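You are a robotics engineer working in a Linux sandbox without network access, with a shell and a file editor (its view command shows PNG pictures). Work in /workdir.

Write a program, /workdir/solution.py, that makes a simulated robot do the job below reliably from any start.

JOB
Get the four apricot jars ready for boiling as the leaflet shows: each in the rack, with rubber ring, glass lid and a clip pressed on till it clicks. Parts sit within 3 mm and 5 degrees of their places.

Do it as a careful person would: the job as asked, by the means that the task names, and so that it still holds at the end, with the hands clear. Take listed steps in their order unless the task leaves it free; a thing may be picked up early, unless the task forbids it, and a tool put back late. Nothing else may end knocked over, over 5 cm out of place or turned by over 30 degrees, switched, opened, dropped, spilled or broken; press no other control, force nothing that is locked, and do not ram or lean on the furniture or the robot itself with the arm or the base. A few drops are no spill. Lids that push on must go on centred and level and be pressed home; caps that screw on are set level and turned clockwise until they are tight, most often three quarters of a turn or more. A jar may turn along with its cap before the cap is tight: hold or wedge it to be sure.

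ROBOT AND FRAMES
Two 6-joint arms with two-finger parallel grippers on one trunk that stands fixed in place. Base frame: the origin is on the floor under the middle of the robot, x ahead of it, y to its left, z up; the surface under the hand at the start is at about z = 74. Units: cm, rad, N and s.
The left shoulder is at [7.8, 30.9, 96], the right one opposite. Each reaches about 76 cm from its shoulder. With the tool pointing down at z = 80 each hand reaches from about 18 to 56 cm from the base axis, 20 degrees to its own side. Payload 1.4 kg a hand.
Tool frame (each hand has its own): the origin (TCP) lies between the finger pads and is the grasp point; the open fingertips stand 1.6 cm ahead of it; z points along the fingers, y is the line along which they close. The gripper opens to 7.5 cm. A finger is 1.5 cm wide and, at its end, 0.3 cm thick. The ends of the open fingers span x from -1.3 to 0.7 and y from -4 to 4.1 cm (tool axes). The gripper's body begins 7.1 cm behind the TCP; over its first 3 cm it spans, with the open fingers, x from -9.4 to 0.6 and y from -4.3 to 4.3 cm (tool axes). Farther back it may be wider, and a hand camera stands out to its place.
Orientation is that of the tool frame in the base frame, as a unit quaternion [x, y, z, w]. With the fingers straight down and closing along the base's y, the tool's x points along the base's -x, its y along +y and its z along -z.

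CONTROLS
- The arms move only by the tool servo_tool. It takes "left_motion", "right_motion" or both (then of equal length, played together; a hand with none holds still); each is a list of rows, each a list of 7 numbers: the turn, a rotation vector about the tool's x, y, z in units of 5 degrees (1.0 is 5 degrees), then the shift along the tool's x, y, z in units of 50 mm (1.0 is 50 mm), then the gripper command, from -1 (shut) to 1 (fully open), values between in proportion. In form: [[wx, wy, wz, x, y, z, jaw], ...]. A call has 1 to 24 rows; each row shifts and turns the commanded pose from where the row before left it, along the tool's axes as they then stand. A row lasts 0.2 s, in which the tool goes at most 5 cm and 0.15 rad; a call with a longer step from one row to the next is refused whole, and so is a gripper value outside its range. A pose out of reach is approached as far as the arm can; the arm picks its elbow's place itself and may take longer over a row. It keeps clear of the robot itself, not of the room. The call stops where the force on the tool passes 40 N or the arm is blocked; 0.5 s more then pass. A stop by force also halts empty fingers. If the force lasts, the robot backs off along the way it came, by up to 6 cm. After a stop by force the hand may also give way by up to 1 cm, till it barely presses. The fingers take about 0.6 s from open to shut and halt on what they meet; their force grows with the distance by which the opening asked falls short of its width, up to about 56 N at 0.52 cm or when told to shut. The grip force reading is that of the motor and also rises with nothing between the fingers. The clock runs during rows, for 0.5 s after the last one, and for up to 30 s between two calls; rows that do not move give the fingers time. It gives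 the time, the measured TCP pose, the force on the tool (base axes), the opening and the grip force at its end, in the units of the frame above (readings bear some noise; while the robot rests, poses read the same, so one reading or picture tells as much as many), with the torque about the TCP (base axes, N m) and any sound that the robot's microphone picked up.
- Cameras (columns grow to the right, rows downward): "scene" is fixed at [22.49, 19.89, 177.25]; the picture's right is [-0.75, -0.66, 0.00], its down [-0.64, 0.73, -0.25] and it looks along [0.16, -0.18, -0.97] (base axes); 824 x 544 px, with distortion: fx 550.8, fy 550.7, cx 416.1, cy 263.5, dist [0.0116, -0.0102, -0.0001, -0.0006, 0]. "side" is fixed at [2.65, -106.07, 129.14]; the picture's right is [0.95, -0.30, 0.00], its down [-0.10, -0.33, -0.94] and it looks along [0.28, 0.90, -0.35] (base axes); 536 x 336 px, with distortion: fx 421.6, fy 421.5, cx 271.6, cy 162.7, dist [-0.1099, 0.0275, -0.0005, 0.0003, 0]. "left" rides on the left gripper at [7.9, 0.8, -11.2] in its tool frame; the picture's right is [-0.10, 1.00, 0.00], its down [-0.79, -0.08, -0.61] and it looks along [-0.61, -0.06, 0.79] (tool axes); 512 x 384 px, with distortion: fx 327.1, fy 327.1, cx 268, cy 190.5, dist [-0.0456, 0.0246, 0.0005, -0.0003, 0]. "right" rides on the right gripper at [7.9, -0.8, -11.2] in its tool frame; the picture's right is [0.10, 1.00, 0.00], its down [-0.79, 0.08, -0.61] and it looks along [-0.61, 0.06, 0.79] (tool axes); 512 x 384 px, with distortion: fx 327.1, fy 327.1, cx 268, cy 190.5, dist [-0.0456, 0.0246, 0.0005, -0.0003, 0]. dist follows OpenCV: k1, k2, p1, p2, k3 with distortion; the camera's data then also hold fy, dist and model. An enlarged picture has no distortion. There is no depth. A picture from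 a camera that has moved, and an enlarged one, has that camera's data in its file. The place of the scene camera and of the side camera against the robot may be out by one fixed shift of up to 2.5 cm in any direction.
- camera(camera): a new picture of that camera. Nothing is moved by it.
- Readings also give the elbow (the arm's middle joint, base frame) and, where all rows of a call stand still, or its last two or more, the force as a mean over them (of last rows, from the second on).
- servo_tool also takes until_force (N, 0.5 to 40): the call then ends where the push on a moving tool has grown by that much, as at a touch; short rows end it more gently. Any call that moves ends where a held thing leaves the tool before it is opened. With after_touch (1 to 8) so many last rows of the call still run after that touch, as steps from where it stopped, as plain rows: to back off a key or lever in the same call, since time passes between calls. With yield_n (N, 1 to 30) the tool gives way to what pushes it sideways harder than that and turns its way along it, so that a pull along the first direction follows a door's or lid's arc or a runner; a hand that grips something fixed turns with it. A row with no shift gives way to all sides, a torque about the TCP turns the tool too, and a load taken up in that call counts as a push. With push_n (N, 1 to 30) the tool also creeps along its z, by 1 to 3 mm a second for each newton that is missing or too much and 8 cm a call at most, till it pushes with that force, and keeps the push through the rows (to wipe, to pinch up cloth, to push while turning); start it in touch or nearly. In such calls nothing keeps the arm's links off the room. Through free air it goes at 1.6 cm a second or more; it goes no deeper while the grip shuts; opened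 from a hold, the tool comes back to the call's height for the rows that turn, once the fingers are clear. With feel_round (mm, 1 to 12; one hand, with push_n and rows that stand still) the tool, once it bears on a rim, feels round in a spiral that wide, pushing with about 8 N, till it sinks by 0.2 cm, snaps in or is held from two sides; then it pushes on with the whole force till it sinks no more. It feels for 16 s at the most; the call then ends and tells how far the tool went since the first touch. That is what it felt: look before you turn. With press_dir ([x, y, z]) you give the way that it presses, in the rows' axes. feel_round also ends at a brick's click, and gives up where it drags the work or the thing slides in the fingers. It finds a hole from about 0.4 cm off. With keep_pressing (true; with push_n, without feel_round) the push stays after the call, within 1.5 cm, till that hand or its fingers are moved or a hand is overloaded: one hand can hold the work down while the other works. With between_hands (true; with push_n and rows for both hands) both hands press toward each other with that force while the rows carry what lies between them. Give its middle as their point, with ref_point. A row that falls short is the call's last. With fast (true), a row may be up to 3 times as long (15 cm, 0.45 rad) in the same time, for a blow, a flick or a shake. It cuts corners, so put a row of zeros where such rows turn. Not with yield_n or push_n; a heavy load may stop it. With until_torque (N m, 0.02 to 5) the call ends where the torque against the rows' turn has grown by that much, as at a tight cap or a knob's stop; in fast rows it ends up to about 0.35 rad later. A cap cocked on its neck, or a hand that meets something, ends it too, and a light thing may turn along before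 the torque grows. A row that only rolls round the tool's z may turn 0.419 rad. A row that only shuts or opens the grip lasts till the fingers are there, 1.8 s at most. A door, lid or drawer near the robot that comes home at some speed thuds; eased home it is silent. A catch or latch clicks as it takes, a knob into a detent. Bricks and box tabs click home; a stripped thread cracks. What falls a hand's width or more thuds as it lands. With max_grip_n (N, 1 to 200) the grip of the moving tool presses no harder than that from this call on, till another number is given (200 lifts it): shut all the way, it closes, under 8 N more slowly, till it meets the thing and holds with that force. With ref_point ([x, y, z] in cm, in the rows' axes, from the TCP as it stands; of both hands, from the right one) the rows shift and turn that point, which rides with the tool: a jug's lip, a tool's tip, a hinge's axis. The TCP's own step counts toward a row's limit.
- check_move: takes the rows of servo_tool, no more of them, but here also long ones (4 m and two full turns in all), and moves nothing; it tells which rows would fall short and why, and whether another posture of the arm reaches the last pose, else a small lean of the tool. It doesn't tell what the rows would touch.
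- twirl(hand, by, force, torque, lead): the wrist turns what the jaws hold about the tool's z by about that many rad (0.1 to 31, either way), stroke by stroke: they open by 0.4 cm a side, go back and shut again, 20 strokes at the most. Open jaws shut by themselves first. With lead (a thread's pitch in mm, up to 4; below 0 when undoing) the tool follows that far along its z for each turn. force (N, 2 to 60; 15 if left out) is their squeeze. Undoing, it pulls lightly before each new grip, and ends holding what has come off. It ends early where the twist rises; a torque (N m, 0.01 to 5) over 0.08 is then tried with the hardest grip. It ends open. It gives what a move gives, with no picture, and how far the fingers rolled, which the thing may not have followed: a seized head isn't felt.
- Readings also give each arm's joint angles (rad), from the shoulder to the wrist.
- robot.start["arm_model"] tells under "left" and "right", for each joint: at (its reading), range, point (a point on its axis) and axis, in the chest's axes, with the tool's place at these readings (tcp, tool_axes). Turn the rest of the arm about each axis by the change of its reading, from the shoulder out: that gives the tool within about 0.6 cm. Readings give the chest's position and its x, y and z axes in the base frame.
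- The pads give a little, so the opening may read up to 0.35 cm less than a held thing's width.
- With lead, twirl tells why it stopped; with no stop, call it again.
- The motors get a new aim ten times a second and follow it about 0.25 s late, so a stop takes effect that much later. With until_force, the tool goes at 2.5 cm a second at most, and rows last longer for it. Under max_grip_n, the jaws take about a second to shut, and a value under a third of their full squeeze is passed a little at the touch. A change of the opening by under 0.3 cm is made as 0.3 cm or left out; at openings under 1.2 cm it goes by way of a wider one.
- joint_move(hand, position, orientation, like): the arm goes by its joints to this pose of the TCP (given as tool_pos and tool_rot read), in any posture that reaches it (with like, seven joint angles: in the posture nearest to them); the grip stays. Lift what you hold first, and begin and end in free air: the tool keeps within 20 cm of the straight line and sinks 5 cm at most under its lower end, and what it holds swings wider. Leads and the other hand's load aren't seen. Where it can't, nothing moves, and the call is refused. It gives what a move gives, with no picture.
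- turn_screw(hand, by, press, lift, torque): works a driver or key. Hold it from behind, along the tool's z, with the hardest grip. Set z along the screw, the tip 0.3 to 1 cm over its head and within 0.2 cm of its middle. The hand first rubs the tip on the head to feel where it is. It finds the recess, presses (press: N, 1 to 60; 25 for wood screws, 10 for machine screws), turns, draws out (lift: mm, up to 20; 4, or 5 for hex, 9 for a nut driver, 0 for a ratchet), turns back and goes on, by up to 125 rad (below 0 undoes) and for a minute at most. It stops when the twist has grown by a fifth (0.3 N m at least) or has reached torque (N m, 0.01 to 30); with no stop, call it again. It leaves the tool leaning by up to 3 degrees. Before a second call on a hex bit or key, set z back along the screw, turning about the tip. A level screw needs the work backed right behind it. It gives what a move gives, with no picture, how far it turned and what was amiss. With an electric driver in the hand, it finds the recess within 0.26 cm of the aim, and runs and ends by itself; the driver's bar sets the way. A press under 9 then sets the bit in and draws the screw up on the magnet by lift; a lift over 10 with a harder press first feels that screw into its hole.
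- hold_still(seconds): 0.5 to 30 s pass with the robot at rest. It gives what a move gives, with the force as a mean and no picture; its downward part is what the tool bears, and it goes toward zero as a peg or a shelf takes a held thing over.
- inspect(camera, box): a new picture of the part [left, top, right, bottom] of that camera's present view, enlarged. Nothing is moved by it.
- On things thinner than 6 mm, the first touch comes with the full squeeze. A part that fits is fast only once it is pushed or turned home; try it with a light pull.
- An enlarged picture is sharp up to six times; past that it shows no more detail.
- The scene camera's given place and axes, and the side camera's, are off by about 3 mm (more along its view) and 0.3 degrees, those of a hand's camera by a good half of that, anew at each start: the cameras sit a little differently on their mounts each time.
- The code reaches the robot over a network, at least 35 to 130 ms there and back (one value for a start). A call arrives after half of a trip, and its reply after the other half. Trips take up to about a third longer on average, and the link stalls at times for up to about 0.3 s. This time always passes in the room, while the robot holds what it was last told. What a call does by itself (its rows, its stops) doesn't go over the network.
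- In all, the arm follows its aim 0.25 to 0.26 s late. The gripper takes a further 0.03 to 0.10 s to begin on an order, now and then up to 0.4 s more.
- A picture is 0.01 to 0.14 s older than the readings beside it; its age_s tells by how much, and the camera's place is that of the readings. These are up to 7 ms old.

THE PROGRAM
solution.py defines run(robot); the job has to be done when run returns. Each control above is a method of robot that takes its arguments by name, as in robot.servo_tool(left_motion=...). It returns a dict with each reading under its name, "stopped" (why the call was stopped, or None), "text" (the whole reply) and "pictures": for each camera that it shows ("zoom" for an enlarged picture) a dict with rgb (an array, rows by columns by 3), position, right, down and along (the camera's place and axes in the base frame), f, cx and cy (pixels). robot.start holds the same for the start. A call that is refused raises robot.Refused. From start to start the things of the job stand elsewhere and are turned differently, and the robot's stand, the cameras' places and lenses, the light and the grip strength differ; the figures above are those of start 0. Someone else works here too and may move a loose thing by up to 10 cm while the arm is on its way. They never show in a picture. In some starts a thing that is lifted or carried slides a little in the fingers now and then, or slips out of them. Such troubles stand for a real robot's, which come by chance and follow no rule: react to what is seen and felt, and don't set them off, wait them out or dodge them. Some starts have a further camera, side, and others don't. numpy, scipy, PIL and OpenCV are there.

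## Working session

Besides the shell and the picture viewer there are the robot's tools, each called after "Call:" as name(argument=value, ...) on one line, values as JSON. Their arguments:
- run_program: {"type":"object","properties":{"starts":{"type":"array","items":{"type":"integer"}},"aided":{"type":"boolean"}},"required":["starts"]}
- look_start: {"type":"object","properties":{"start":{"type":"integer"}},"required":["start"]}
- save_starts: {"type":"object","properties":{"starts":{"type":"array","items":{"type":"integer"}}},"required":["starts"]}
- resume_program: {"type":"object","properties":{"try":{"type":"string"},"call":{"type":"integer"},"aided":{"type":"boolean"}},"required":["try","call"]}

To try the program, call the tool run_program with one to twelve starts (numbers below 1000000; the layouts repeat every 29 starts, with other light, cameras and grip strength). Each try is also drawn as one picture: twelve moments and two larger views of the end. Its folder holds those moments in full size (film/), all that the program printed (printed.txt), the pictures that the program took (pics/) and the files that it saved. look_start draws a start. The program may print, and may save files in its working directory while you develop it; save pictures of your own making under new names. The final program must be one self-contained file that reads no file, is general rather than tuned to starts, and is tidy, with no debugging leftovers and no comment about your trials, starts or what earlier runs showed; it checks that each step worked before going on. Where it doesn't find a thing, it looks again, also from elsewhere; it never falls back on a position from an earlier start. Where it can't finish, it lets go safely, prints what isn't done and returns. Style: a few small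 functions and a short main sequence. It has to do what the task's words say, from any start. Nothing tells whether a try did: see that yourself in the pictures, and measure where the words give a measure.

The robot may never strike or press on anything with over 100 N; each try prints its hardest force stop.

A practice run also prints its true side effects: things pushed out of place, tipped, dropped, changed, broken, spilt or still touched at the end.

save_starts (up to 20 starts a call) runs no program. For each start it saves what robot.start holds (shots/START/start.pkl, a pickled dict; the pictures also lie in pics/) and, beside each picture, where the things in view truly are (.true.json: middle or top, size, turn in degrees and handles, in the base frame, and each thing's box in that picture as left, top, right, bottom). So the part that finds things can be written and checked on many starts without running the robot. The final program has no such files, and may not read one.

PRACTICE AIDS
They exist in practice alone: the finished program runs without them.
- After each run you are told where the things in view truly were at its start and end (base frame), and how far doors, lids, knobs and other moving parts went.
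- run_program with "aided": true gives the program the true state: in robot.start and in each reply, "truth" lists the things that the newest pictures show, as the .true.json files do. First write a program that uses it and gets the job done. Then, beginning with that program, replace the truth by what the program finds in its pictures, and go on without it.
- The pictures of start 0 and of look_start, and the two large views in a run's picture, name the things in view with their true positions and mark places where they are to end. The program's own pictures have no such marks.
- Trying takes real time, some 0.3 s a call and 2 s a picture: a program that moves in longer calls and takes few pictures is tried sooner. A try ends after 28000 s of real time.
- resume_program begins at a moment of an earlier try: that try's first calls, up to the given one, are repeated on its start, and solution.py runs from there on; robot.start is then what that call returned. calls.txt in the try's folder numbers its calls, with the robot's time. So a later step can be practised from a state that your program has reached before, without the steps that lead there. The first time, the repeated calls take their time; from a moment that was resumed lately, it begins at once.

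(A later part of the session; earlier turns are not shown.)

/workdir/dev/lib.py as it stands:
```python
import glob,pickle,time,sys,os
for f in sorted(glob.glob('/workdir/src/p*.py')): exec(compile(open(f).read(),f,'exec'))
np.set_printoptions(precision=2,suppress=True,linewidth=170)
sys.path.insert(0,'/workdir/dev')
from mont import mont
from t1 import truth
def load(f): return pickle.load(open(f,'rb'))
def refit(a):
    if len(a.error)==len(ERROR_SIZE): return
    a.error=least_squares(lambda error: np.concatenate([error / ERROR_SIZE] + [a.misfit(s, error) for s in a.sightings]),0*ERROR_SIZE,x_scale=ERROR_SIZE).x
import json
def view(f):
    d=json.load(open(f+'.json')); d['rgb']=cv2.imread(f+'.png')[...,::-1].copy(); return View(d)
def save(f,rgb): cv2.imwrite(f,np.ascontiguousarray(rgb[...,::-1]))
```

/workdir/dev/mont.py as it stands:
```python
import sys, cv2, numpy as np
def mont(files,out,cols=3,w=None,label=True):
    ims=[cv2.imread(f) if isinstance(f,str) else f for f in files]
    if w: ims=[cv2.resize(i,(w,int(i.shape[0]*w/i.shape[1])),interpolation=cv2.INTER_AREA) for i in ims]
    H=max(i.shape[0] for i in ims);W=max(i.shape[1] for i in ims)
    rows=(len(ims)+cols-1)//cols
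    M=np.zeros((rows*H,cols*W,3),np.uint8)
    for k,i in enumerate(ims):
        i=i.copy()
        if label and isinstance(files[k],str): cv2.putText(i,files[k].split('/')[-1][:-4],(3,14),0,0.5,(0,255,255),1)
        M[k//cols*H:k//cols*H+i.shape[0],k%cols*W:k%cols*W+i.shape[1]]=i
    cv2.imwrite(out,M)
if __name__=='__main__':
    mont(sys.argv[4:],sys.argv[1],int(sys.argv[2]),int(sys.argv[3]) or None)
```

```bash
cd /workdir && cat src/p3*.py; ls runs/064_start1023/ov | head -60 | tr '\n' ' '; cat dev/harness.py
```

```text
# ---------------------------------------------------------------- the arms

SHOULDER_OUT, UPPER_ARM, FOREARM, WRIST = 2.0, 26.4, np.array([-6.0, 0, 24.5]), 7.4
HAND = np.array([4.4, 0, 16.63])
LOWEST = np.array([-2.4, -1.45, 0.45, -1.47, -1.47, -2.0])
HIGHEST = np.array([2.4, 1.98, 2.95, 1.47, 1.47, 2.0])
FRICTION = np.array([0.005, 0.026, 0.019, 0.016, 0.014, 0.012])
LEAD_RANGE = np.array([0.006, 0.018, 0.014, 0.022, 0.012, 0.012])
BREAKAWAY = np.array([0.015, 0.03, 0.035, 0, 0, 0])
# How far a joint may be expected from its aim when it was told to stay, and when it was told to move.
AT_REST = np.array([0.0007, 0.001, 0.003, 0.005, 0.005, 0.005])
ON_THE_MOVE = np.array([0.004, 0.008, 0.014, 0.01, 0.01, 0.01])
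STIFFNESS = np.array([80, 80, 80, 13, 13, 13])
WRIST_TORQUE, JAR_WEIGHT = 1.6, 2.5
STROKE = [1, 3, 4, 5]
OPEN = 7.5
BACKLASH = np.array([0.0033, 0.0008, 0.0005, 0.0004, 0.0013, 0.0002])
SHOULDER_TILT = -0.0165
# Expected size of an arm's errors: the joints' zeros, the turn and shift of the shoulder, and those of the hand.
ERROR_SIZE = np.r_[[0.015] * 3, [0.05] * 3, [0.004, 0.005, 0.001], [1.5, 1.5, 0.7], [0.007] * 3, [0.1] * 3]


def forward(u, base):
    R = rot(Z * u[0])
    p = base + R @ X * SHOULDER_OUT
    for angle, link in zip(u[1:4], (Z * UPPER_ARM, FOREARM, Z * WRIST)):
        R = R @ rot(Y * angle)
        p = p + R @ link
    R = R @ rot(X * u[4]) @ rot(Z * u[5])
    return pose(R, p + R @ HAND)


def inverse(T, base):
    """Joint angles for a tool pose, or None if it is too far."""
    w = T[:3, 3] - T[:3, :3] @ HAND - base
    swing = heading(w)
    R = rot(-Z * swing) @ T[:3, :3]
    pitch = np.arctan2(R[0, 2], R[2, 2]) % (2 * np.pi)
    r, z = np.hypot(*w[:2]) - SHOULDER_OUT - WRIST * np.sin(pitch), w[2] - WRIST * np.cos(pitch)
    fore = norm(FOREARM)
    bend = (r * r + z * z - UPPER_ARM ** 2 - fore ** 2) / (2 * UPPER_ARM * fore)
    if abs(bend) > 1:
        return None
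    shoulder = np.arctan2(r, z) - np.arctan2(fore * np.sqrt(1 - bend ** 2), UPPER_ARM + fore * bend)
    elbow = np.arccos(bend) - np.arctan2(FOREARM[0], FOREARM[2])
    return np.array([swing, shoulder, elbow, pitch - shoulder - elbow,
                     -np.arcsin(np.clip(R[1, 2], -1, 1)), np.arctan2(R[1, 0], R[1, 1])])


def bending(u, slack):
    """How far weight and backlash set the links off the motors' angles."""
    upper, fore, hand = np.sin(np.cumsum(u[1:4]) - [0, 0.24, 0])
    sideways = np.sin(u[4]) * np.cos(u[1:4].sum())
    return np.array([0, 4.4 * upper + 6.4 * fore, 4 * fore, 9.5 * hand, 8 * sideways, 0]) / 1000 - BACKLASH * slack


class Arm:
    """One arm. Its poses are true poses in the room, not the motors' readings."""

    def __init__(self, robot, side):
        self.robot, self.side = robot, side
        self.base = np.array(robot.start["chest position"]) + robot.start["arm_model"][side]["point"][0]
        self.base[2] = robot.start["chest position"][2]
        self.error = np.zeros(len(ERROR_SIZE))
        self.sightings = []
        self.way, self.slack = np.zeros(6, int), np.zeros(6)
        self.lead = np.outer([0, 1, -1], FRICTION)  # indexed by a joint's way: at rest, forward, backward
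        self.asked, self.white, self.snapped = OPEN, np.zeros(3), False
        self.load, self.grip, self.source, self.other = None, None, None, None
        self.take(robot.start)
        self.command, self.unsure = self.read, True
        self.wide = View(robot.start["pictures"][side])
        self.mount = inv(self.read) @ self.wide.given

    def take(self, reply):
        """Note the readings. The joint angles are refined by the tool's pose, which reads finer."""
        self.reply, self.width = reply, reply[self.side + "_width"]
        self.snapped |= "snap" in reply["text"]
        self.read = pose(Rotation.from_quat(reply[self.side + "_tool_rot"]).as_matrix(), reply[self.side + "_tool_pos"])
        sign = 1 if self.side == "right" else -1
        angles = np.delete(reply[self.side + "_joint angles"], 2)
        self.u = (angles - np.eye(6)[4] * np.pi / 2) * [sign, 1, 1, 1, sign, sign]
        self.steady(self.u, 0.004)

    def steady(self, expected, spread):
        """Weigh the pose's noisy reading against the expected joint angles, unless the two are far apart."""
        def errors(change):
            gap = inv(self.read) @ forward(self.u + change, self.base)
            return np.r_[gap[:3, 3] / 0.05, rotvec(gap) / 0.001, (self.u + change - expected) / spread]

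        change = step_to_zero(errors, 6)
        self.u = self.u + change * (norm(errors(change)[:3]) < 6)

    def shoulder(self, error):
        return pose(rot(error[6:9] + Y * SHOULDER_TILT), self.base + error[9:12])

    def model(self, u, slack, error):
        links = forward(u + error[:6] + bending(u, slack), 0)
        return self.shoulder(error) @ links @ pose(rot(error[12:15]), error[15:])

    @property
    def T(self):
        return self.model(self.u, self.slack, self.error)

    def solve(self, T, margin=0.0):
        """Motor angles that put the tool at T, or None."""
        error = self.error
        u = inverse(inv(self.shoulder(error)) @ T @ inv(pose(rot(error[12:15]), error[15:])), 0)
        if u is None:
            return None
        u = u - error[:6] - bending(u - error[:6], self.slack)
        return u if (u > LOWEST + margin).all() and (u < HIGHEST - margin).all() else None

    def misfit(self, sighting, error):
        u, slack, seen, root = sighting
        gap = seen @ self.model(u, slack, error) @ self.mount
        return root @ np.r_[cv2.Rodrigues(gap[:3, :3])[0].ravel(), gap[:3, 3]]

    def learn(self, camera, weight):
        """Refit the arm's errors to one more sighting of its camera's true pose; False if that is far off the rest."""
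        if self.sightings and norm((camera - self.T @ self.mount)[:2, 3]) > 1.2:
            return False
        spread = inv(weight) + np.diag([0.0012] * 3 + [0.05] * 3) ** 2
        self.sightings.append((self.u, self.slack, inv(camera), np.linalg.cholesky(inv(spread)).T))

        def errors(error):
            return np.concatenate([error / ERROR_SIZE] + [self.misfit(sighting, error) for sighting in self.sightings])

        self.error = least_squares(errors, self.error, x_scale=ERROR_SIZE, max_nfev=6).x
        return True

    def look(self, points=None):
        """A picture from the hand's camera, enlarged on the given points."""
        self.wide.T = self.T @ self.mount
        if points is None:
            return View(self.robot.camera(camera=self.side)["pictures"][self.side], self.wide.T, self.white)
        zoom = self.robot.inspect(camera=self.side, box=self.wide.box(points))["pictures"]["zoom"]
        return View(zoom, self.wide.T, self.white)

    def sees(self, T, points, border):
        """Which points the hand's camera has in its picture, and not behind a held lid, with the tool at T."""
        view = View(self.wide.picture, T @ self.mount)
        pixels = view.project(points)
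        if self.load and self.load.kind == "lid":
            lid = apply(T, self.load.middle)
            return view.inside(pixels, border) & (norm(view.at_height(pixels, lid[2]) - lid, axis=1) > RIM)
        return view.inside(pixels, border)

    def line(self, start, goal, speed):
        """Joint angles along a straight line, or else a curve within reach, that starts and ends gently."""
        A, B = forward(start, self.base), forward(goal, self.base)
        spin = (goal[0] - goal[5]) - (start[0] - start[5])
        spin += wrap(heading(B[:3, 1]) - heading(A[:3, 1]) - spin) if abs(A[2, 1]) + abs(B[2, 1]) < 0.7 else 0
        level = pose(rot(-Z * spin) @ B[:3, :3], B[:3, 3])
        length = max(norm(B[:3, 3] - A[:3, 3]), 36 * np.hypot(spin, norm(rotvec(inv(A) @ level))),
                     25 * np.abs(goal - start).max())
        count = int(1.3 * length / speed) + 2
        steps = np.arange(1, count + 1) / count
        steps -= 0.8 * np.sin(2 * np.pi * steps) / (2 * np.pi) * min(1.0, 4 / count + 0.3)
        path = []
        for t in steps:
            T = between(A, level, t)
            path.append(inverse(pose(rot(Z * spin * t) @ T[:3, :3], T[:3, 3]), self.base))
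        low, high = np.minimum(LOWEST, start) - 0.04, np.maximum(HIGHEST, start) + 0.04
        if any(u is None or (u < low).any() or (u > high).any() for u in path):
            return [start + t * (goal - start) for t in steps]
        return path

    def send(self, poses, **options):
        """Lead the commanded pose through poses; tells whether the robot stopped short."""
        jaw = 2 * self.asked / OPEN - 1
        rows = []
        for goal in poses:
            start, step = self.command, inv(self.command) @ goal
            parts = int(max(norm(step[:3, 3]) / 4.8, norm(rotvec(step)) / 0.145)) + 1
            for k in range(parts):
                T = between(start, goal, (k + 1) / parts)
                step, self.command = inv(self.command) @ T, T
                rows.append([float(v) for v in (*rotvec(step) / (5 * DEG), *step[:3, 3] / 5, jaw)])
        for k in range(0, len(rows), 24):
            self.take(self.robot.servo_tool(**{self.side + "_motion": rows[k:k + 24]}, **options))
            stopped = self.reply["stopped"] or "out of reach" in self.reply["text"]
            if stopped:
                self.other.take(self.reply)
                for arm in (self, self.other):
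                    arm.command, arm.unsure = arm.read, True
                return stopped
        return False

    def levers(self, u, point):
        """How far (m a rad) each joint moves a point of the hand."""
        places = np.array([apply(forward(u + 1e-4 * nudge, self.base), point) for nudge in np.eye(7, 6)])
        return (places[:6] - places[6]) / 1e-2

    def led(self, u, way):
        """The command that brings the joints to u in these ways, against their friction and a jar's weight."""
        lead = self.lead[way, range(6)]
        lead[1] *= 0.35 + norm((forward(u, self.base)[:3, 3] - self.base)[:2]) / 65
        if self.load and self.load.kind == "jar":
            lead += JAR_WEIGHT * self.levers(u, self.load.middle)[:, 2] / STIFFNESS
        lead[2] = max(lead[2], 0.3 - u[2])
        return forward(u + lead, self.base)

    def follow(self, path):
        """Run along joint angles, and learn from a short, free move how far the commands have to lead."""
        start, last, way, run, poses = self.u, self.u, self.way * [1, 0, 0, 1, 1, 1], np.zeros(6), []
        for u in path:
            step = np.where(np.abs(u - last) > 0.0007, u - last, 0)
            run = np.where(step * way < 0, 0, run) + np.abs(step)
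            way, last = np.where(step == 0, way, np.sign(step)).astype(int), last + step
            poses.append(self.led(last, way))
        stopped = self.send(poses + poses[-1:])
        if not stopped:
            self.steady(last, np.where(run > 0, ON_THE_MOVE, AT_REST))
        self.slack = np.where((way != 0) & ((np.abs(self.u - start) > 0.002) | (run > 0.02)), way, self.slack)
        if not self.unsure and len(path) <= 6 and last[1] - self.u[1] < 0.015:
            telling = np.where(way == 0, self.way == 0, run > BREAKAWAY)
            lead = self.lead[way, range(6)] + 0.6 * telling * np.clip(last - self.u, -0.014, 0.014)
            self.lead[way, range(6)] = way * FRICTION + np.clip(lead - way * FRICTION, -LEAD_RANGE, LEAD_RANGE)
        self.way = way
        return stopped

    def path(self, goals, speed=3.5):
        """Joint angles along straight lines through the goals (speed in cm a row)."""
        path = [self.u]
        for T in goals:
            u = self.solve(T, -0.04)
            if u is None:
                raise Trouble("the %s hand cannot reach %s" % (self.side, T[:3, 3].round(1)))
            path += self.line(path[-1], u, speed)
        return path[1:]

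    def go(self, *goals, speed=3.5):
        return self.follow(self.path(goals, speed))

    def bend(self, start, T, point, joints):
        """Angles that bring a point of the hand to its place at T by the given joints alone."""
        u, level = start.copy(), [1, 1, 1 in joints]
        for _ in range(3):
            slack = np.where(np.abs(u - start) > 0.002, np.sign(u - start), self.slack)

            def gap(change):
                now = self.model(u + change @ np.eye(6)[joints], slack, self.error)
                return np.r_[(apply(T, point) - apply(now, point)) * level,
                             cv2.Rodrigues(T[:3, :3] @ now[:3, :3].T)[0].ravel() * [1, 1, 5]]

            u[joints] += step_to_zero(gap, len(joints))
        return u

    def above(self, T, point, height):
        """The pose from which a stroke of that height ends at T."""
        u = self.solve(T, -0.04)
        if u is None:
            raise Trouble("the %s hand cannot reach %s" % (self.side, T[:3, 3].round(1)))
        u = self.bend(u, shift(Z * height) @ T, point, STROKE)
        return self.model(np.clip(u, LOWEST, HIGHEST), self.slack, self.error)

    def skew(self, T, point):
        """By how much the hand would stand askew at T after a stroke."""
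        return norm(rotvec(inv(T) @ self.model(self.bend(self.u, T, point, STROKE), self.slack, self.error)))

    def stroke(self, T, point=(0, 0, 0), speed=1.0):
        """A short, exact way up or down. The elbow sticks and slips in small moves, so it stays put."""
        change = self.bend(self.u, T, point, STROKE) - self.u
        change[(change * self.way < 0) & (np.abs(change) < 0.003)] = 0
        count = int(norm(self.miss(T, point)) / speed) + 1
        return self.follow([self.u + change * (k + 1) / count for k in range(count)])

    def trim(self, T, point=(0, 0, 0), within=0.07, tries=4):
        """Take out what is left of the level miss with the wrist alone."""
        for _ in range(tries):
            if norm(self.miss(T, point)[:2]) < within and abs(rotvec(T @ inv(self.T))[2]) < 1.0 * DEG:
                break
            self.follow([self.bend(self.u, T, point, STROKE[1:])])

    def bear(self, start, point, forces):
        """Push down with a point of the hand, each soft joint led past its start by its share of the force.
        A push that is too much for the wrist is slanted along the hand."""
        levers, poses = self.levers(start, point), []
        for force in forces:
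            torques = levers @ (-Z * force)
            excess = torques[3:5] - np.clip(torques[3:5], -WRIST_TORQUE, WRIST_TORQUE)
            torques -= levers[:, :2] @ np.linalg.solve(levers[3:5, :2], excess)
            poses.append(forward(start + self.lead[0] + torques / STIFFNESS, self.base))
        return self.send(poses)

    def miss(self, T, point=(0, 0, 0)):
        return apply(T, point) - apply(self.T, point)

    def jaws(self, width, force=200, rows=1):
        self.asked, before = float(np.clip(width, 0, OPEN)), self.u
        self.send([self.command] * rows, max_grip_n=force)
        self.steady(before, AT_REST)

    def resync(self):
        """In free air, after a stop: command the present pose outright, so that the command is known again."""
< truncated lines 299-344 >
...int(c) for c in np.clip(q,-999,2999)*8),7,(0,255,0),-1,cv2.LINE_AA,3)
    os.makedirs('ov',exist_ok=True); cv2.imwrite('ov/%04d_%s.jpg'%(st.n,tag),im)
def after_locate(r,arm,kind,T,*a,**k):
    th=st.last[1]; t=true_near(kind,bbc(th)); who=sys._getframe(2).f_code.co_name; who=sys._getframe(3).f_code.co_name if who in ('g','expect') else who
    log('  see %-10s %-4s s%.2f'%(who,kind,th.score),'d',th.T[:3,3]-T[:3,3],'r%.0f tilt %.1f'%(norm(rotvec(inv(T)@th.T))/DEG,th.tilt/DEG),*(('err',bbc(th)-t['p'],'T',t['tilt']) if t else ()),'' if r else 'NONE')
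    overlay(who+'_'+kind); dump(who+'_'+kind,st.last[0],guess=T,found=th.T,tool=arm.T)
hook('locate',after_locate)
st.fits=[]; st.nf=10
def after_fit(r,view,*a,**k): st.fits=st.fits+[(view,r)] if len(st.fits)<st.nf else st.fits
hook('fit',after_fit)
def dump(tag,view,**k):
    os.makedirs('dump',exist_ok=True); pickle.dump(dict(pic=view.picture,T=view.T,white=view.white,truth=st.truth,off=st.off,**k),open('dump/%04d_%s.pkl'%(st.n,tag),'wb'))
_cl=G['check_load']
def check_load(arm):
    old=arm.load.T.copy(); st.fits=[]; st.nf=14 if arm.load.kind=="ring" else 10
    try: _cl(arm)
    finally:
        k=max(range(st.nf),key=lambda k:st.fits[k][1].score+0.03*(k==0)); st.last=(st.fits[k][0],Thing(arm.load.kind,arm.T@arm.load.T,st.fits[k][1].score)); th=st.last[1]; t=true_near(th.kind,bbc(th)); new=inv(arm.T)@th.T
        log('  load %s #%d s%.2f (%.2f) w%.2f'%(th.kind,k,th.score,st.fits[0][1].score,arm.width),'d',apply(new,SHAPE[th.kind].mean(0))-apply(old,SHAPE[th.kind].mean(0)),'r',(rotvec(new@inv(old))/DEG).round(0),'tilt %.1f'%(th.tilt/DEG),*(('err',bbc(th)-t['p'],'T',t['tilt']) if t else ())); overlay('load_'+th.kind); dump('load_'+th.kind,st.last[0],tool=arm.T,old=old,found=th.T)
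G['check_load']=check_load
_tr=G['travel']
def travel(room,arm,goal):
    try: _tr(room,arm,goal)
    except Trouble as e: log('  TRAVEL',e,'goal',goal[:3,3],arm.solve(goal,-0.04),'at',arm.T[:3,3],arm.u); raise
G['travel']=travel
def after_identify(r,room,cam,kinds,spot):
    st.last=max([h for h in st.hist if h[0] is st.hist[-1][0]],key=lambda l:l[1].score); th=st.last[1]; kind=th.kind; t=true_near(kind,bbc(th))
    if not r or th.score<0.3 or (t and (norm(bbc(th)-t['p'])>1.3 or abs(t['tilt']-th.tilt/DEG)>15)): log('  id',kind,r,'s%.2f'%th.score,th.middle,'tilt %.0f'%(th.tilt/DEG),*(('err',bbc(th)-t['p'],t['tilt']) if t else ())); overlay('id_'+kind)
hook('identify',after_identify,owner=Room)
def after_rack(r,room):
    t=[t for t in st.truth if 'rack' in t['name']]
    if t and not st.off.any(): st.off=np.r_[room.rack[:2,3]-t[0]['centre'][:2],0]
    log('rack',room.rack[:3,3],'%.1f'%(heading(room.rack[:3,0])/DEG),st.off)
hook('find_rack',after_rack,owner=Room)
hook('scan',lambda r,room,cam,*a: cam is room.scene or log('SCAN',cam.side,cam.T[:3,3].round(0),[(k,len(room.loose(k)),room.missing(k)) for k in KINDS]),owner=Room)
hook('survey',lambda r,room: log('SURVEY',[(k,len(room.loose(k)),room.missing(k)) for k in KINDS]),owner=Room)
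def before_learn(arm,C,W): st.inn=((C@inv(arm.mount))[:3,3]-arm.T[:3,3],rotvec(inv(arm.T)@C@inv(arm.mount))/DEG)
hook('learn',lambda r,arm,C,W: log('  cal',arm.side,arm.T[:3,3].round(0),*st.inn,'fit',np.array([norm(arm.misfit(s,arm.error)) for s in arm.sightings]).round(1)),before_learn,owner=Arm)
hook('find_fingers',lambda r,arm: log('fingers',arm.side,'%.2f'%st.last[1].score,(inv(arm.T)@st.last[1].T)[:3,3]))
def lean_of(T): return 'yaw %.0f lean %.0f'%(heading(T[:3,1])/DEG-90,np.arccos(-T[2,2])/DEG)
hook('plan',lambda m,room,kind,holder: log('PLAN none',kind) if m is None else log('PLAN',kind,holder,m.arm.side,m.thing.middle.round(1),'tilt %.0f'%(m.thing.tilt/DEG),lean_of(m.thing.T@m.grip.T),'r%.1f'%m.rating,*(() if m.goal is None else ('to',m.goal[:3,3].round(1),lean_of(m.goal@m.grip.T))),'t %.0f cpu %.0f'%(st.t,time.process_time())))
hook('plan_nudge',lambda r,room,th: log('NUDGE',th.kind,th.middle,'tilt %.1f'%(th.tilt/DEG),'uphill %.0f'%(heading(-th.T[:3,2])/DEG),r and (r[0].side,lean_of(th.T@r[1]))))
hook('plan_meeting',lambda r,room,grip: log('  handover',r[:3,3],lean_of(r),'take lean %.2f'%-grip.T[2,0]))
hook('lower',lambda r,arm,T,point,*a: log('  lowered miss',arm.miss(T,point),(rotvec(T@inv(arm.T))/DEG).round(1),'F',arm.reply[arm.side+'_contact_force']))
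hook('slip_over',lambda r,arm,T: log('  slip',r,arm.miss(T,arm.load.T[:3,3]),(rotvec(T@inv(arm.T))/DEG).round(1),'F',arm.reply[arm.side+'_contact_force']))
hook('take_hold',lambda r,room,arm,thing,grip: log('  hold',arm.side,arm.width,'miss',arm.miss(thing.T@grip.T,grip.pad)))
hook('true_seat',lambda r,room,arm,kind,holder: log('  seat d',r-room.seat(kind,holder)[:3,3]))
def after_bear(r,arm,start,point,forces): log('    bear %.0f'%forces[0],apply(forward(arm.u,arm.base),point)-apply(forward(start,arm.base),point),arm.reply[arm.side+'_contact_force'])
hook('bear',after_bear,owner=Arm)
_take=G['take_hold']
def take_hold(room,arm,thing,grip):
    j=Arm.jaws
    def jaws(s,w,*a,**k):
        if w: 
            log('  MISSED width',s.width,'F',s.reply[s.side+'_contact_force']); st.n-=1; v=arm.look(); os.makedirs('ov',exist_ok=True); save('ov/%04d_missed.jpg'%st.n,v.rgb); st.n+=1
        j(s,w,*a,**k)
    Arm.jaws=jaws
    try: _take(room,arm,thing,grip)
    finally: Arm.jaws=j
G['take_hold']=take_hold
def after_install(r,room,arm,holder):
    if room.things[-1].holder is None: return log('  ASKEW',room.things[-1].kind)
    th=room.stack(holder)[-1]; t=true_near(th.kind,bbc(th)); j=true_near('jar',room.seat('jar',holder)[:3,3]+Z*4.2)
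    if t: log('  DONE',th.kind,'true off',t['p']-bbc(th) if th.kind=='jar' or not j else t['p']-j['p'],'tilt',t['tilt'],'yaw',t['yaw'] if th.kind=='clip' else '')
hook('install',after_install)
def checkpoint(room,*a):
    r=room.scene.robot; objs=(room.scene,room.left,room.right)
    for o in objs: o.robot=None
    c=copy.deepcopy(room)
    for o in objs: o.robot=r
    for o in (c.scene,c.left,c.right): o.wide.rgb=o.wide.rgb[...,:0]; o.wide.picture=dict(o.wide.picture,rgb=o.wide.rgb); o.wide.cache={}
    os.makedirs('cp',exist_ok=True); pickle.dump((c,st.off),open('cp/%d.pkl'%st.n,'wb'))
hook('advance',before=checkpoint)
st.troubles=0
def _print(*a):
    log('TROUBLE/PRINT',*a); st.troubles+=1
    if st.troubles>st.most: log('END t %.0f cpu %.0f wall %.0f'%(st.t,time.process_time(),time.time()-st.t0)); raise Enough
class Enough(BaseException): pass
G['print']=_print
def run(robot,resume=None,limit=None,most=3,trace=True,moves=None,fresh=False,tweak=None):
    st.trace=trace
    if moves:
        st.moves=0
        def cnt(*a):
            st.moves+=1
            if st.moves>moves: raise Enough
        hook("advance",before=cnt)
    st.most=most
    robot=Count(robot)
    if limit:
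        f=G['open_steps']; G['open_steps']=lambda room: [s for s in f(room) if limit(s)]
    if resume:
        room,st.off=load('/workdir/runs/%s/cp/%d.pkl'%resume); st.n=resume[1]
        for o in (room.scene,room.left,room.right): o.robot=robot
        room.left.other,room.right.other=room.right,room.left
        for t in room.things: t.nudges=0
        for a in (room.left,room.right): refit(a)
        if not hasattr(room,'failures'): room.failures=collections.deque(maxlen=6)
        if tweak: tweak(room)
        if not hasattr(room,'fixtures'): room.fixtures=np.r_[room.leaflet,fence(room.mats)]
        for a in (room.left,room.right):
            if fresh: a.lead=np.outer([0,1,-1],FRICTION)
            if isinstance(a.lead,dict): a.lead=np.array([0*FRICTION,a.lead[1],a.lead[-1]]); a.way=a.way.astype(int); a.snapped=False
        cls=G['Room']; gr=G['get_ready']; G['Room']=lambda robot: room; G['get_ready']=lambda room: G.update(Room=cls,get_ready=gr)
    try: G['run'](robot)
    except Enough: pass
    except Exception: log(traceback.format_exc()); raise
    finally: log('END t %.0f cpu %.0f wall %.0f'%(st.t,time.process_time(),time.time()-st.t0))
def survey_only(robot):
    robot=Count(robot); st.most=99
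    room=Room(robot)
    for arm in (room.left,room.right): arm.resync(); arm.go(PARK[arm.side])
    room.survey()
    for t in room.things:
        tr=true_near(t.kind,bbc(t)); log(t.kind,t.middle.round(1),'s%.2f c%.2f tilt %.0f'%(t.score,t.colour,t.tilt/DEG),*(('err',(bbc(t)-tr['p']).round(1),tr['tilt']) if tr else ('NOTRUTH',)))
    st.n=0; checkpoint(room)
def at_press(robot,resume,fn):
    """run till the press, checkpoint there, then call fn(room,arm)"""
    def press(arm,*a):
        checkpoint(st.room); fn(st.room,arm,*a); raise Enough
    G['press']=press; hook('advance',before=lambda room,*a: setattr(st,'room',room))
    run(robot,resume=resume,most=1)
def from_cp(robot,resume,fn):
    robot=Count(robot); st.most=99
    room,st.off=load('/workdir/runs/%s/cp/%d.pkl'%resume); st.n=resume[1]; st.room=room
    for o in (room.scene,room.left,room.right): o.robot=robot
    fn(room)
st.trace=False
def cmd_of(arm):
    c=inverse(arm.command,arm.base); return None if c is None else ((c-arm.u)*1000).round(0)
def tau_of(arm):
    T=forward(arm.u,arm.base); J=[]
    for n in np.eye(6)*1e-5:
        U=forward(arm.u+n,arm.base); J.append(np.r_[(U-T)[:3,3]/100,rotvec(U@inv(T))]/1e-5)
    return (-np.array(J)@np.r_[arm.reply[arm.side+'_contact_force'],arm.reply[arm.side+'_ft_torque']]/STIFFNESS*1000).round(0)
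def after_follow(r,arm,path,**k):
    if st.trace and len(path):
        who=sys._getframe(2).f_code.co_name
        log('     f %-7s n%d'%(who,len(path)),'want',((path[-1]-st.u0)*1000).round(0),'short',((path[-1]-arm.u)*1000).round(0),'p',arm.T[:3,3].round(2),'cmd',cmd_of(arm),'F',arm.reply[arm.side+'_contact_force'])
hook('follow',after_follow,lambda arm,*a,**k: setattr(st,'u0',arm.u),owner=Arm)
def far_test(robot):
    robot=Count(robot); st.most=99
    arm=Arm(robot,'left'); arm.resync()
    for u0 in ([-0.44,0.95,0.71,0.99,0.07,0.2],[-0.44,1.05,0.55,0.99,0.07,0.2]):
        u0=np.array(u0); arm.follow(arm.line(arm.u,u0,3.5)); c=inverse(arm.command,arm.base)
        log('at',arm.u,cmd_of(arm),tau_of(arm))
        base=arm.u.copy()
        for d in ([0,0,0],[0,0,0],[31,0,0],[68,4,-35],[68,4,-35],[40,0,-15],[40,-15,-15],[40,-30,-15],[40,-45,-15],[40,-30,-15],[40,-15,-15],[40,0,-15],[40,15,-15],[40,30,-15],[40,45,-15],[0,30,0],[-30,30,20],[-60,30,40],[-30,30,20]):
            c=base+np.r_[0,d,0,0]/1000; T=forward(c,arm.base); arm.send([T,T])
            log(d,'u',((arm.u-base)*1000).round(0)[1:4],'cmd-u',cmd_of(arm)[1:4],'tau',tau_of(arm)[1:4],'F',arm.reply['left_contact_force'],arm.reply['left_joint angles'])
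def far_test(robot):
    robot=Count(robot); st.most=99
    arm=Arm(robot,'left'); arm.resync(); out=[]
    for u0 in ([-0.44,0.95,0.71,0.99,0.07,0.2],[-0.44,0.45,1.5,0.7,0.07,0.2]):
        u0=np.array(u0); arm.follow(arm.line(arm.u,u0,3.5))
        base=arm.u.copy(); box=[200,120,328,216]; first=None
        for d in ([0,0,0],[0,0,0],[31,0,0],[68,4,-35],[68,4,-35],[40,0,-15],[40,-15,-15],[40,-30,-15],[40,-45,-15],[40,-30,-15],[40,-15,-15],[40,0,-15],[40,15,-15],[40,30,-15],[40,45,-15],[0,30,0],[-30,30,20]):
            c=base+np.r_[0,d,0,0]/1000; T=forward(c,arm.base); arm.send([T,T])
            r=robot.inspect(camera='left',box=box); v=View(r['pictures']['zoom'])
            out.append(dict(d=d,u=arm.u,base=base,read=arm.read,joints=arm.reply['left_joint angles'],pic=v.picture,T=v.T))
    pickle.dump(out,open('far.pkl','wb'))
def path_test(robot):
    robot=Count(robot); st.most=99; st.trace=True
    room=Room(robot); arm=room.right
    for a in (room.left,room.right): a.resync(); a.go(PARK[a.side])
    goal=np.array([0.07,0.93,1.17,1.09,-0.29,1.08]); start=arm.u
    path=arm.line(arm.u,goal,3.5)
    for u in path: log(u,forward(u,arm.base)[:3,3])
    r=arm.follow(path); log('fast',r,arm.u)
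    for c in robot.start['pictures']: robot.camera(camera=c)
    arm.resync(); arm.go(PARK['right'])
    for k in range(0,len(path),2):
        r=arm.follow(path[k:k+2]); log('slow',k,r,arm.u)
        if r: break
def path_test(robot):
    robot=Count(robot); st.most=99; st.trace=True
    room=Room(robot); a=room.left
    a.resync(); room.right.resync()
    for u in ([-0.9,0.0,1.45,0.2,0,0],[-1.2,0.0,1.45,0.6,0,0]):
        a.follow(list(a.u+(np.array(u)-a.u)*k/12 for k in range(1,13))); log(a.T@a.mount)
        robot.camera(camera='left'); robot.camera(camera='side')
def path_test(robot):
    robot=Count(robot); st.most=99; st.trace=True
    room=Room(robot); a=room.left
    a.resync(); room.right.resync(); room.right.go(PARK['right'])
    for u in ([-1.1,0.0,1.45,0.75,0,0],[-1.1,-0.8,2.2,0.6,0,0]):
        a.follow(list(a.u+(np.array(u)-a.u)*k/12 for k in range(1,13))); log(a.T@a.mount)
        robot.camera(camera='left'); robot.camera(camera='side')

def press_exp(room,arm):
    point = arm.load.T[:3, 3]
    arm.stroke(shift(-Z * 0.8) @ arm.T, point)
    start=arm.u
    def show(tag):
        log(tag,'moved',apply(forward(arm.u,arm.base),point)-apply(forward(start,arm.base),point),'F',arm.reply[arm.side+'_contact_force'],'off',(arm.command-arm.read)[:3,3],'rot',rotvec(arm.command@inv(arm.read))/DEG,'cmd',cmd_of(arm),'t',arm.reply['t'],'snap',arm.snapped)
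        log('    ',repr([l for l in arm.reply['text'].split('\n') if not l.startswith(('t:','left_','right_','chest'))]))
    for f in (5,8,11): arm.bear(start,point,[f]*3); show('step %d'%f)
    arm.bear(start,point,[14,14,14,14,11]); show('pulse14')
    arm.bear(start,point,[11,14,17,17,17,14,11]); show('pulse17')
    arm.bear(start,point,[11,14,17,20,20,20,17,14,11]); show('pulse20')
    arm.bear(start,point,[11,14,17,20,23,23,23,20,17,14,11]); show('pulse23')
    arm.bear(start,point,[5,8,11,11]); show('back 11')
    way=(arm.command-arm.read)[:3,3]
    arm.send([arm.command]*10,push_n=20,press_dir=(unit(way)@arm.command[:3,:3]).tolist()); show('push20')
    arm.send([arm.command]*20,push_n=25,press_dir=(unit(way)@arm.command[:3,:3]).tolist()); show('push25')
    arm.send([arm.command]*2); show('after')

def fake_flip(room):
    lids=room.loose('lid'); th=min(lids,key=lambda t:norm(t.middle[:2]-(42,-5))); th.T=th.T@turn(X*np.pi); log('FAKE FLIP',th.middle)
    for t in lids: t.spare=t is not th
    loose=Room.loose
    Room.loose=lambda s,k: [t for t in loose(s,k) if not getattr(t,'spare',0)] or loose(s,k)
def auto_resume(robot,table,**k):
    n=int(os.getcwd().split('start')[-1].split('_')[0]); run(robot,resume=table[n],**k)
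def fake_flip(room):
    st.faked=False
    loose=Room.loose
    Room.loose=lambda s,k: [t for t in loose(s,k) if not getattr(t,'spare',0)] or loose(s,k)
    def fake(room,*a):
        lids=loose(room,'lid')
        if st.faked or any(map(overturned,lids)) or not lids: return
        th=min(lids,key=lambda t:norm(t.middle[:2]-(42,-5))); th.T=th.T@turn(X*np.pi); log('FAKE FLIP',th.middle)
        for t in lids: t.spare=t is not th
    hook('advance',before=fake); hook('hand_over',lambda r,*a: setattr(st,'faked',True))
```

```bash
cd /workdir && ls runs/064_start1023/ov | grep -v "_id_" | tr '\n' ' '; cd runs/064_start1023/ov; /workdir/dev/py /workdir/dev/mont.py /workdir/tmp/m.png 4 420 0195_load_ring.jpg 0206_install_ring.jpg 0209_approach_ring.jpg 0309_open_gap_ring.jpg 0438_install_ring.jpg 0442_approach_ring.jpg 0460_approach_ring.jpg 0588_install_ring.jpg 0819_approach_ring.jpg 0822_approach_ring.jpg 0845_approach_ring.jpg 0898_approach_ring.jpg; ls ../film ../pics | head -40
```

```text
0067_approach_jar.jpg 0077_load_jar.jpg 0081_load_jar.jpg 0094_install_jar.jpg 0097_approach_jar.jpg 0109_load_jar.jpg 0113_load_jar.jpg 0121_install_jar.jpg 0125_approach_jar.jpg 0137_load_jar.jpg 0145_install_jar.jpg 0148_approach_jar.jpg 0159_load_jar.jpg 0173_install_jar.jpg 0176_approach_ring.jpg 0186_open_gap_ring.jpg 0195_load_ring.jpg 0196_true_seat_jar.jpg 0206_install_ring.jpg 0209_approach_ring.jpg 0216_pick_ring.jpg 0226_missed.jpg 0252_approach_ring.jpg 0256_approach_ring.jpg 0258_pick_ring.jpg 0265_missed.jpg 0292_approach_ring.jpg 0309_open_gap_ring.jpg 0406_approach_ring.jpg 0417_open_gap_ring.jpg 0427_load_ring.jpg 0428_true_seat_jar.jpg 0438_install_ring.jpg 0442_approach_ring.jpg 0460_approach_ring.jpg 0556_approach_ring.jpg 0567_open_gap_ring.jpg 0577_load_ring.jpg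 0578_true_seat_jar.jpg 0588_install_ring.jpg 0591_approach_ring.jpg 0605_open_gap_ring.jpg 0705_approach_ring.jpg 0718_open_gap_ring.jpg 0819_approach_ring.jpg 0822_approach_ring.jpg 0825_approach_ring.jpg 0828_approach_ring.jpg 0831_approach_ring.jpg 0834_approach_ring.jpg 0845_approach_ring.jpg 0848_approach_ring.jpg 0860_open_gap_ring.jpg 0870_load_ring.jpg 0871_true_seat_jar.jpg 0883_install_ring.jpg 0886_approach_ring.jpg 0898_approach_ring.jpg ../film:
00_0s.png
01_69s.png
02_129s.png
03_266s.png
04_469s.png
05_626s.png
06_824s.png
07_994s.png
08_1264s.png
09_1511s.png
10_1594s.png
11_1746s.png

../pics:
000_left.json
000_left.png
000_right.json
000_right.png
000_scene.json
000_scene.png
000_side.json
000_side.png
009_scene.json
009_scene.png
010_zoom.json
010_zoom.png
011_scene.json
011_scene.png
012_zoom.json
012_zoom.png
013_zoom.json
013_zoom.png
014_zoom.json
014_zoom.png
015_zoom.json
015_zoom.png
016_zoom.json
016_zoom.png
017_zoom.json[ WARN:0@0.009] global loadsave.cpp:275 findDecoder imread_('0195_load_ring.jpg'): can't open/read file: check file path/integrity
[ WARN:0@0.009] global loadsave.cpp:275 findDecoder imread_('0206_install_ring.jpg'): can't open/read file: check file path/integrity
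[ WARN:0@0.009] global loadsave.cpp:275 findDecoder imread_('0209_approach_ring.jpg'): can't open/read file: check file path/integrity
[ WARN:0@0.009] global loadsave.cpp:275 findDecoder imread_('0309_open_gap_ring.jpg'): can't open/read file: check file path/integrity
[ WARN:0@0.009] global loadsave.cpp:275 findDecoder imread_('0438_install_ring.jpg'): can't open/read file: check file path/integrity
[ WARN:0@0.009] global loadsave.cpp:275 findDecoder imread_('0442_approach_ring.jpg'): can't open/read file: check file path/integrity
[ WARN:0@0.009] global loadsave.cpp:275 findDecoder imread_('0460_approach_ring.jpg'): can't open/read file: check file path/integrity
[ WARN:0@0.009] global loadsave.cpp:275 findDecoder imread_('0588_install_ring.jpg'): can't open/read file: check file path/integrity
[ WARN:0@0.009] global loadsave.cpp:275 findDecoder imread_('0819_approach_ring.jpg'): can't open/read file: check file path/integrity
[ WARN:0@0.009] global loadsave.cpp:275 findDecoder imread_('0822_approach_ring.jpg'): can't open/read file: check file path/integrity
[ WARN:0@0.009] global loadsave.cpp:275 findDecoder imread_('0845_approach_ring.jpg'): can't open/read file: check file path/integrity
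[ WARN:0@0.009] global loadsave.cpp:275 findDecoder imread_('0898_approach_ring.jpg'): can't open/read file: check file path/integrity
Traceback (most recent call last):
  File "/workdir/dev/mont.py", line 14, in <module>
    mont(sys.argv[4:],sys.argv[1],int(sys.argv[2]),int(sys.argv[3]) or None)
    ~~~~^^^^^^^^^^^^^^^^^^^^^^^^^^^^^^^^^^^^^^^^^^^^^^^^^^^^^^^^^^^^^^^^^^^^
  File "/workdir/dev/mont.py", line 4, in mont
    if w: ims=[cv2.resize(i,(w,int(i.shape[0]*w/i.shape[1])),interpolation=cv2.INTER_AREA) for i in ims]
                                   ^^^^^^^
AttributeError: 'NoneType' object has no attribute 'shape'
```

View /workdir/tmp/m.png

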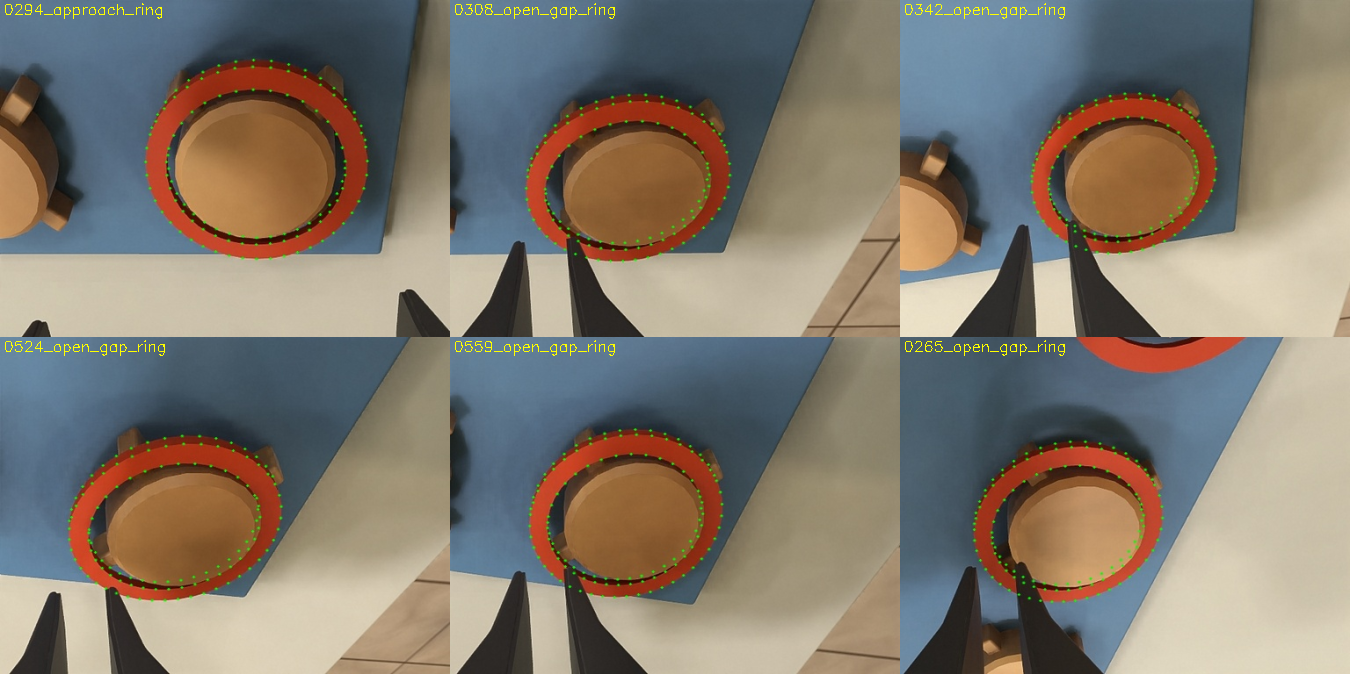

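```bash
cd /workdir; D=runs/064_start1023/ov; dev/py dev/mont.py tmp/m.png 4 420 $(for f in 0195_load_ring 0206_install_ring 0209_approach_ring 0309_open_gap_ring 0438_install_ring 0442_approach_ring 0460_approach_ring 0588_install_ring 0819_approach_ring 0822_approach_ring 0845_approach_ring 0898_approach_ring; do echo $D/$f.jpg; done)
```

```text
(no output)
```

View /workdir/tmp/m.png

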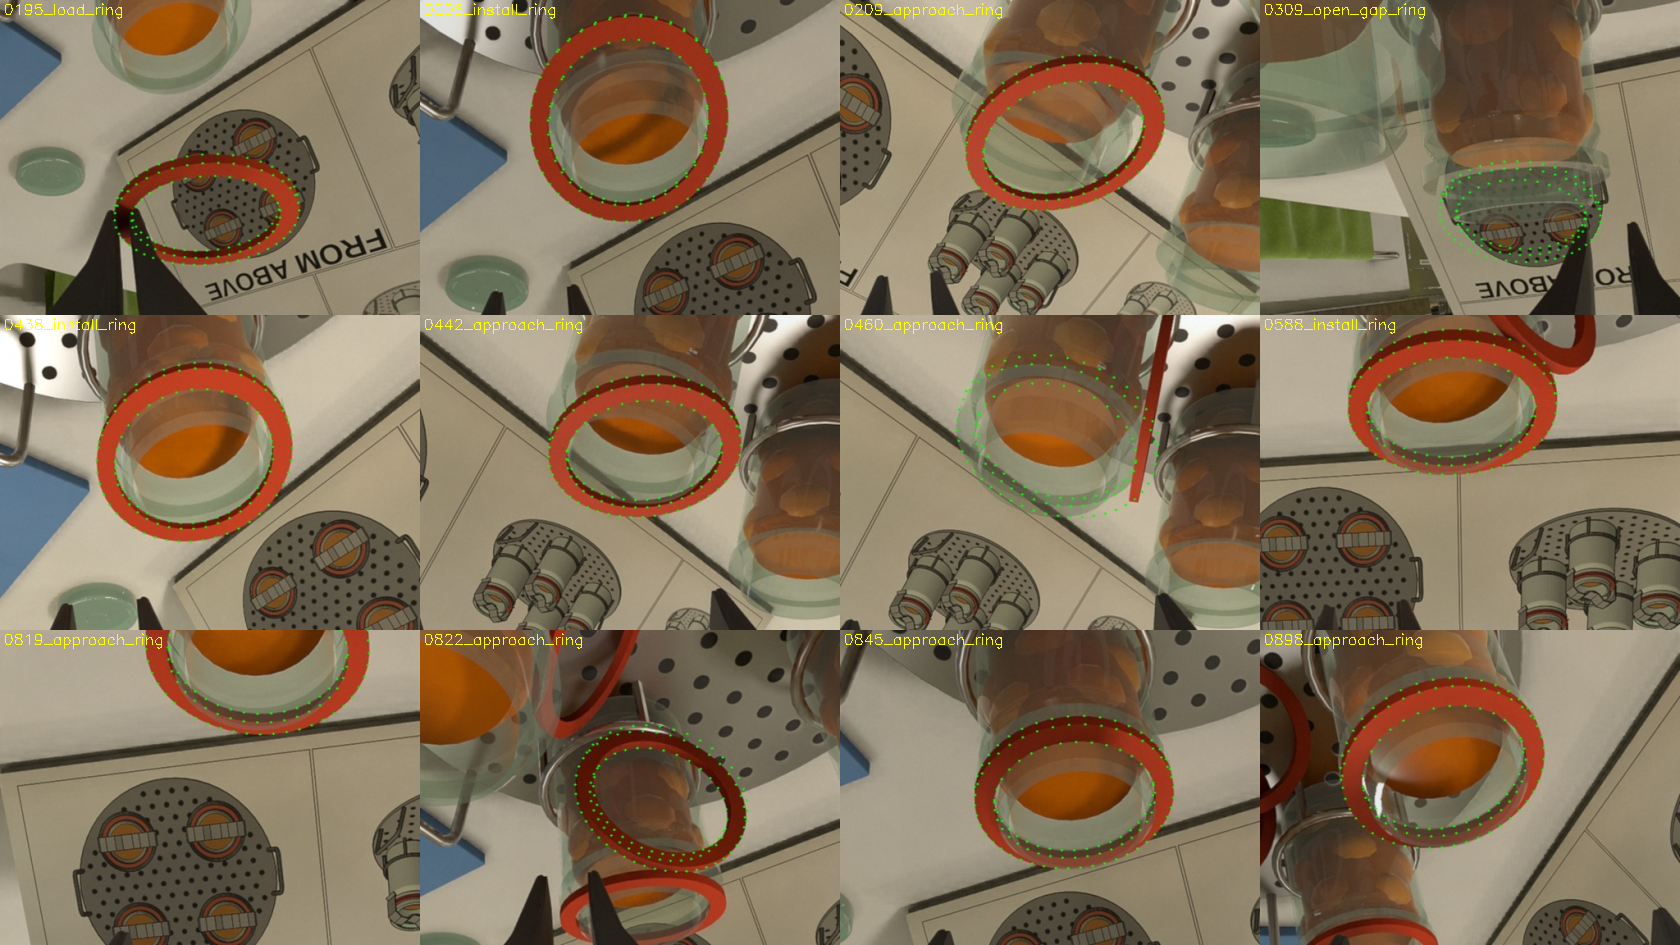

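```bash
cd /workdir; awk '$1+0>=438 && $1+0<=461' runs/064_start1023/calls.txt | cut -c1-330; head -3 runs/064_start1023/calls.txt | cut -c1-200; sed -n 1,40p dev/harness.py | cut -c1-260; grep -h -c NUDGE runs/0[4-6]*/log.txt | paste -sd+ | bc; grep -l "no ring is in sight\|no lid is in sight" runs/*/log.txt runs/*/printed.txt
```

```text
438 586.0 s inspect
439 587.3 s servo_tool
440 592.9 s servo_tool
441 593.7 s servo_tool
442 593.8 s inspect
443 595.2 s servo_tool
444 597.0 s servo_tool
445 598.0 s servo_tool
446 599.0 s servo_tool
447 600.1 s servo_tool
448 601.1 s servo_tool
449 602.5 s servo_tool
450 603.6 s servo_tool
451 604.7 s servo_tool
452 605.7 s servo_tool
453 606.9 s servo_tool
454 607.9 s servo_tool
455 609.4 s servo_tool
456 610.2 s servo_tool
457 611.6 s servo_tool
458 612.9 s servo_tool
459 613.0 s inspect
460 613.5 s inspect
461 614.6 s servo_tool
1 1.3 s joint_move
2 4.8 s servo_tool
3 5.6 s joint_move
import lib, traceback, copy
from lib import *
G=lib.__dict__
class S: pass
st=S(); st.n=0; st.truth=[]; st.t=0; st.cp=0; st.room=None; st.off=np.zeros(3); st.t0=time.time(); st.pics=True
def log(*a):
    with open('log.txt','a') as f: print('%4d'%st.n,*a,file=f)
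class Count:
    def __init__(s,r): s.r=r; s.start=r.start; s.Refused=r.Refused
    def __getattr__(s,k):
        f=getattr(s.r,k)
        def g(**kw):
            out=f(**kw); st.n+=1; st.t=out.get('t',st.t)
            if out.get('truth') and out.get('pictures'): st.truth=out['truth']
            for l in out.get('text','').split('\n'):
                if l.startswith('heard'): log('   SOUND',l)
                elif k=='servo_tool' and l.strip() and not l.startswith(('t:','left_','right_','chest')) and 'stopped in' not in l and 'joints allow' not in l and 'stops so far' not in l: log('   TEXT',l[:260])
            if out.get('stopped'): log('   STOP',out['stopped'])
            return out
        return g
def bbc(th): return apply(th.T,{'jar':Z*4.2,'clip':-Z*0.87}.get(th.kind,0*Z))
def true_near(kind,p):
    L=[t for t in st.truth if t['name'].split()[-1]==kind]
    t=min(L,key=lambda t:norm(np.array(t['centre'])+st.off-p),default=None)
    return None if t is None or norm(np.array(t['centre'])+st.off-p)>3 else dict(t,p=np.array(t['centre'])+st.off)
def hook(name,after=None,before=None,owner=None):
    f=getattr(owner,name) if owner else G[name]
    def g(*a,**k):
        if before: before(*a,**k)
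        r=f(*a,**k)
        if after: after(r,*a,**k)
        return r
    if owner: setattr(owner,name,g)
    else: G[name]=g
st.hist=[]
def after_search(th,view,kind,*a,**k): st.last=(view,th); st.hist=st.hist[-12:]+[st.last]
hook('search',after_search)
def overlay(tag):
    view,th=st.last; im=np.ascontiguousarray(view.rgb[...,::-1]); p,_=outline(th.kind,apply(inv(th.T),view.T[:3,3]))
    for q in view.project(apply(th.T,p)): cv2.circle(im,tuple(int(c) for c in np.clip(q,-999,2999)*8),7,(0,255,0),-1,cv2.LINE_AA,3)
runs/054_start44/log.txt
runs/055_start114/log.txt
runs/055_start125/log.txt
runs/064_start1023/log.txtbash: bc: command not found
```

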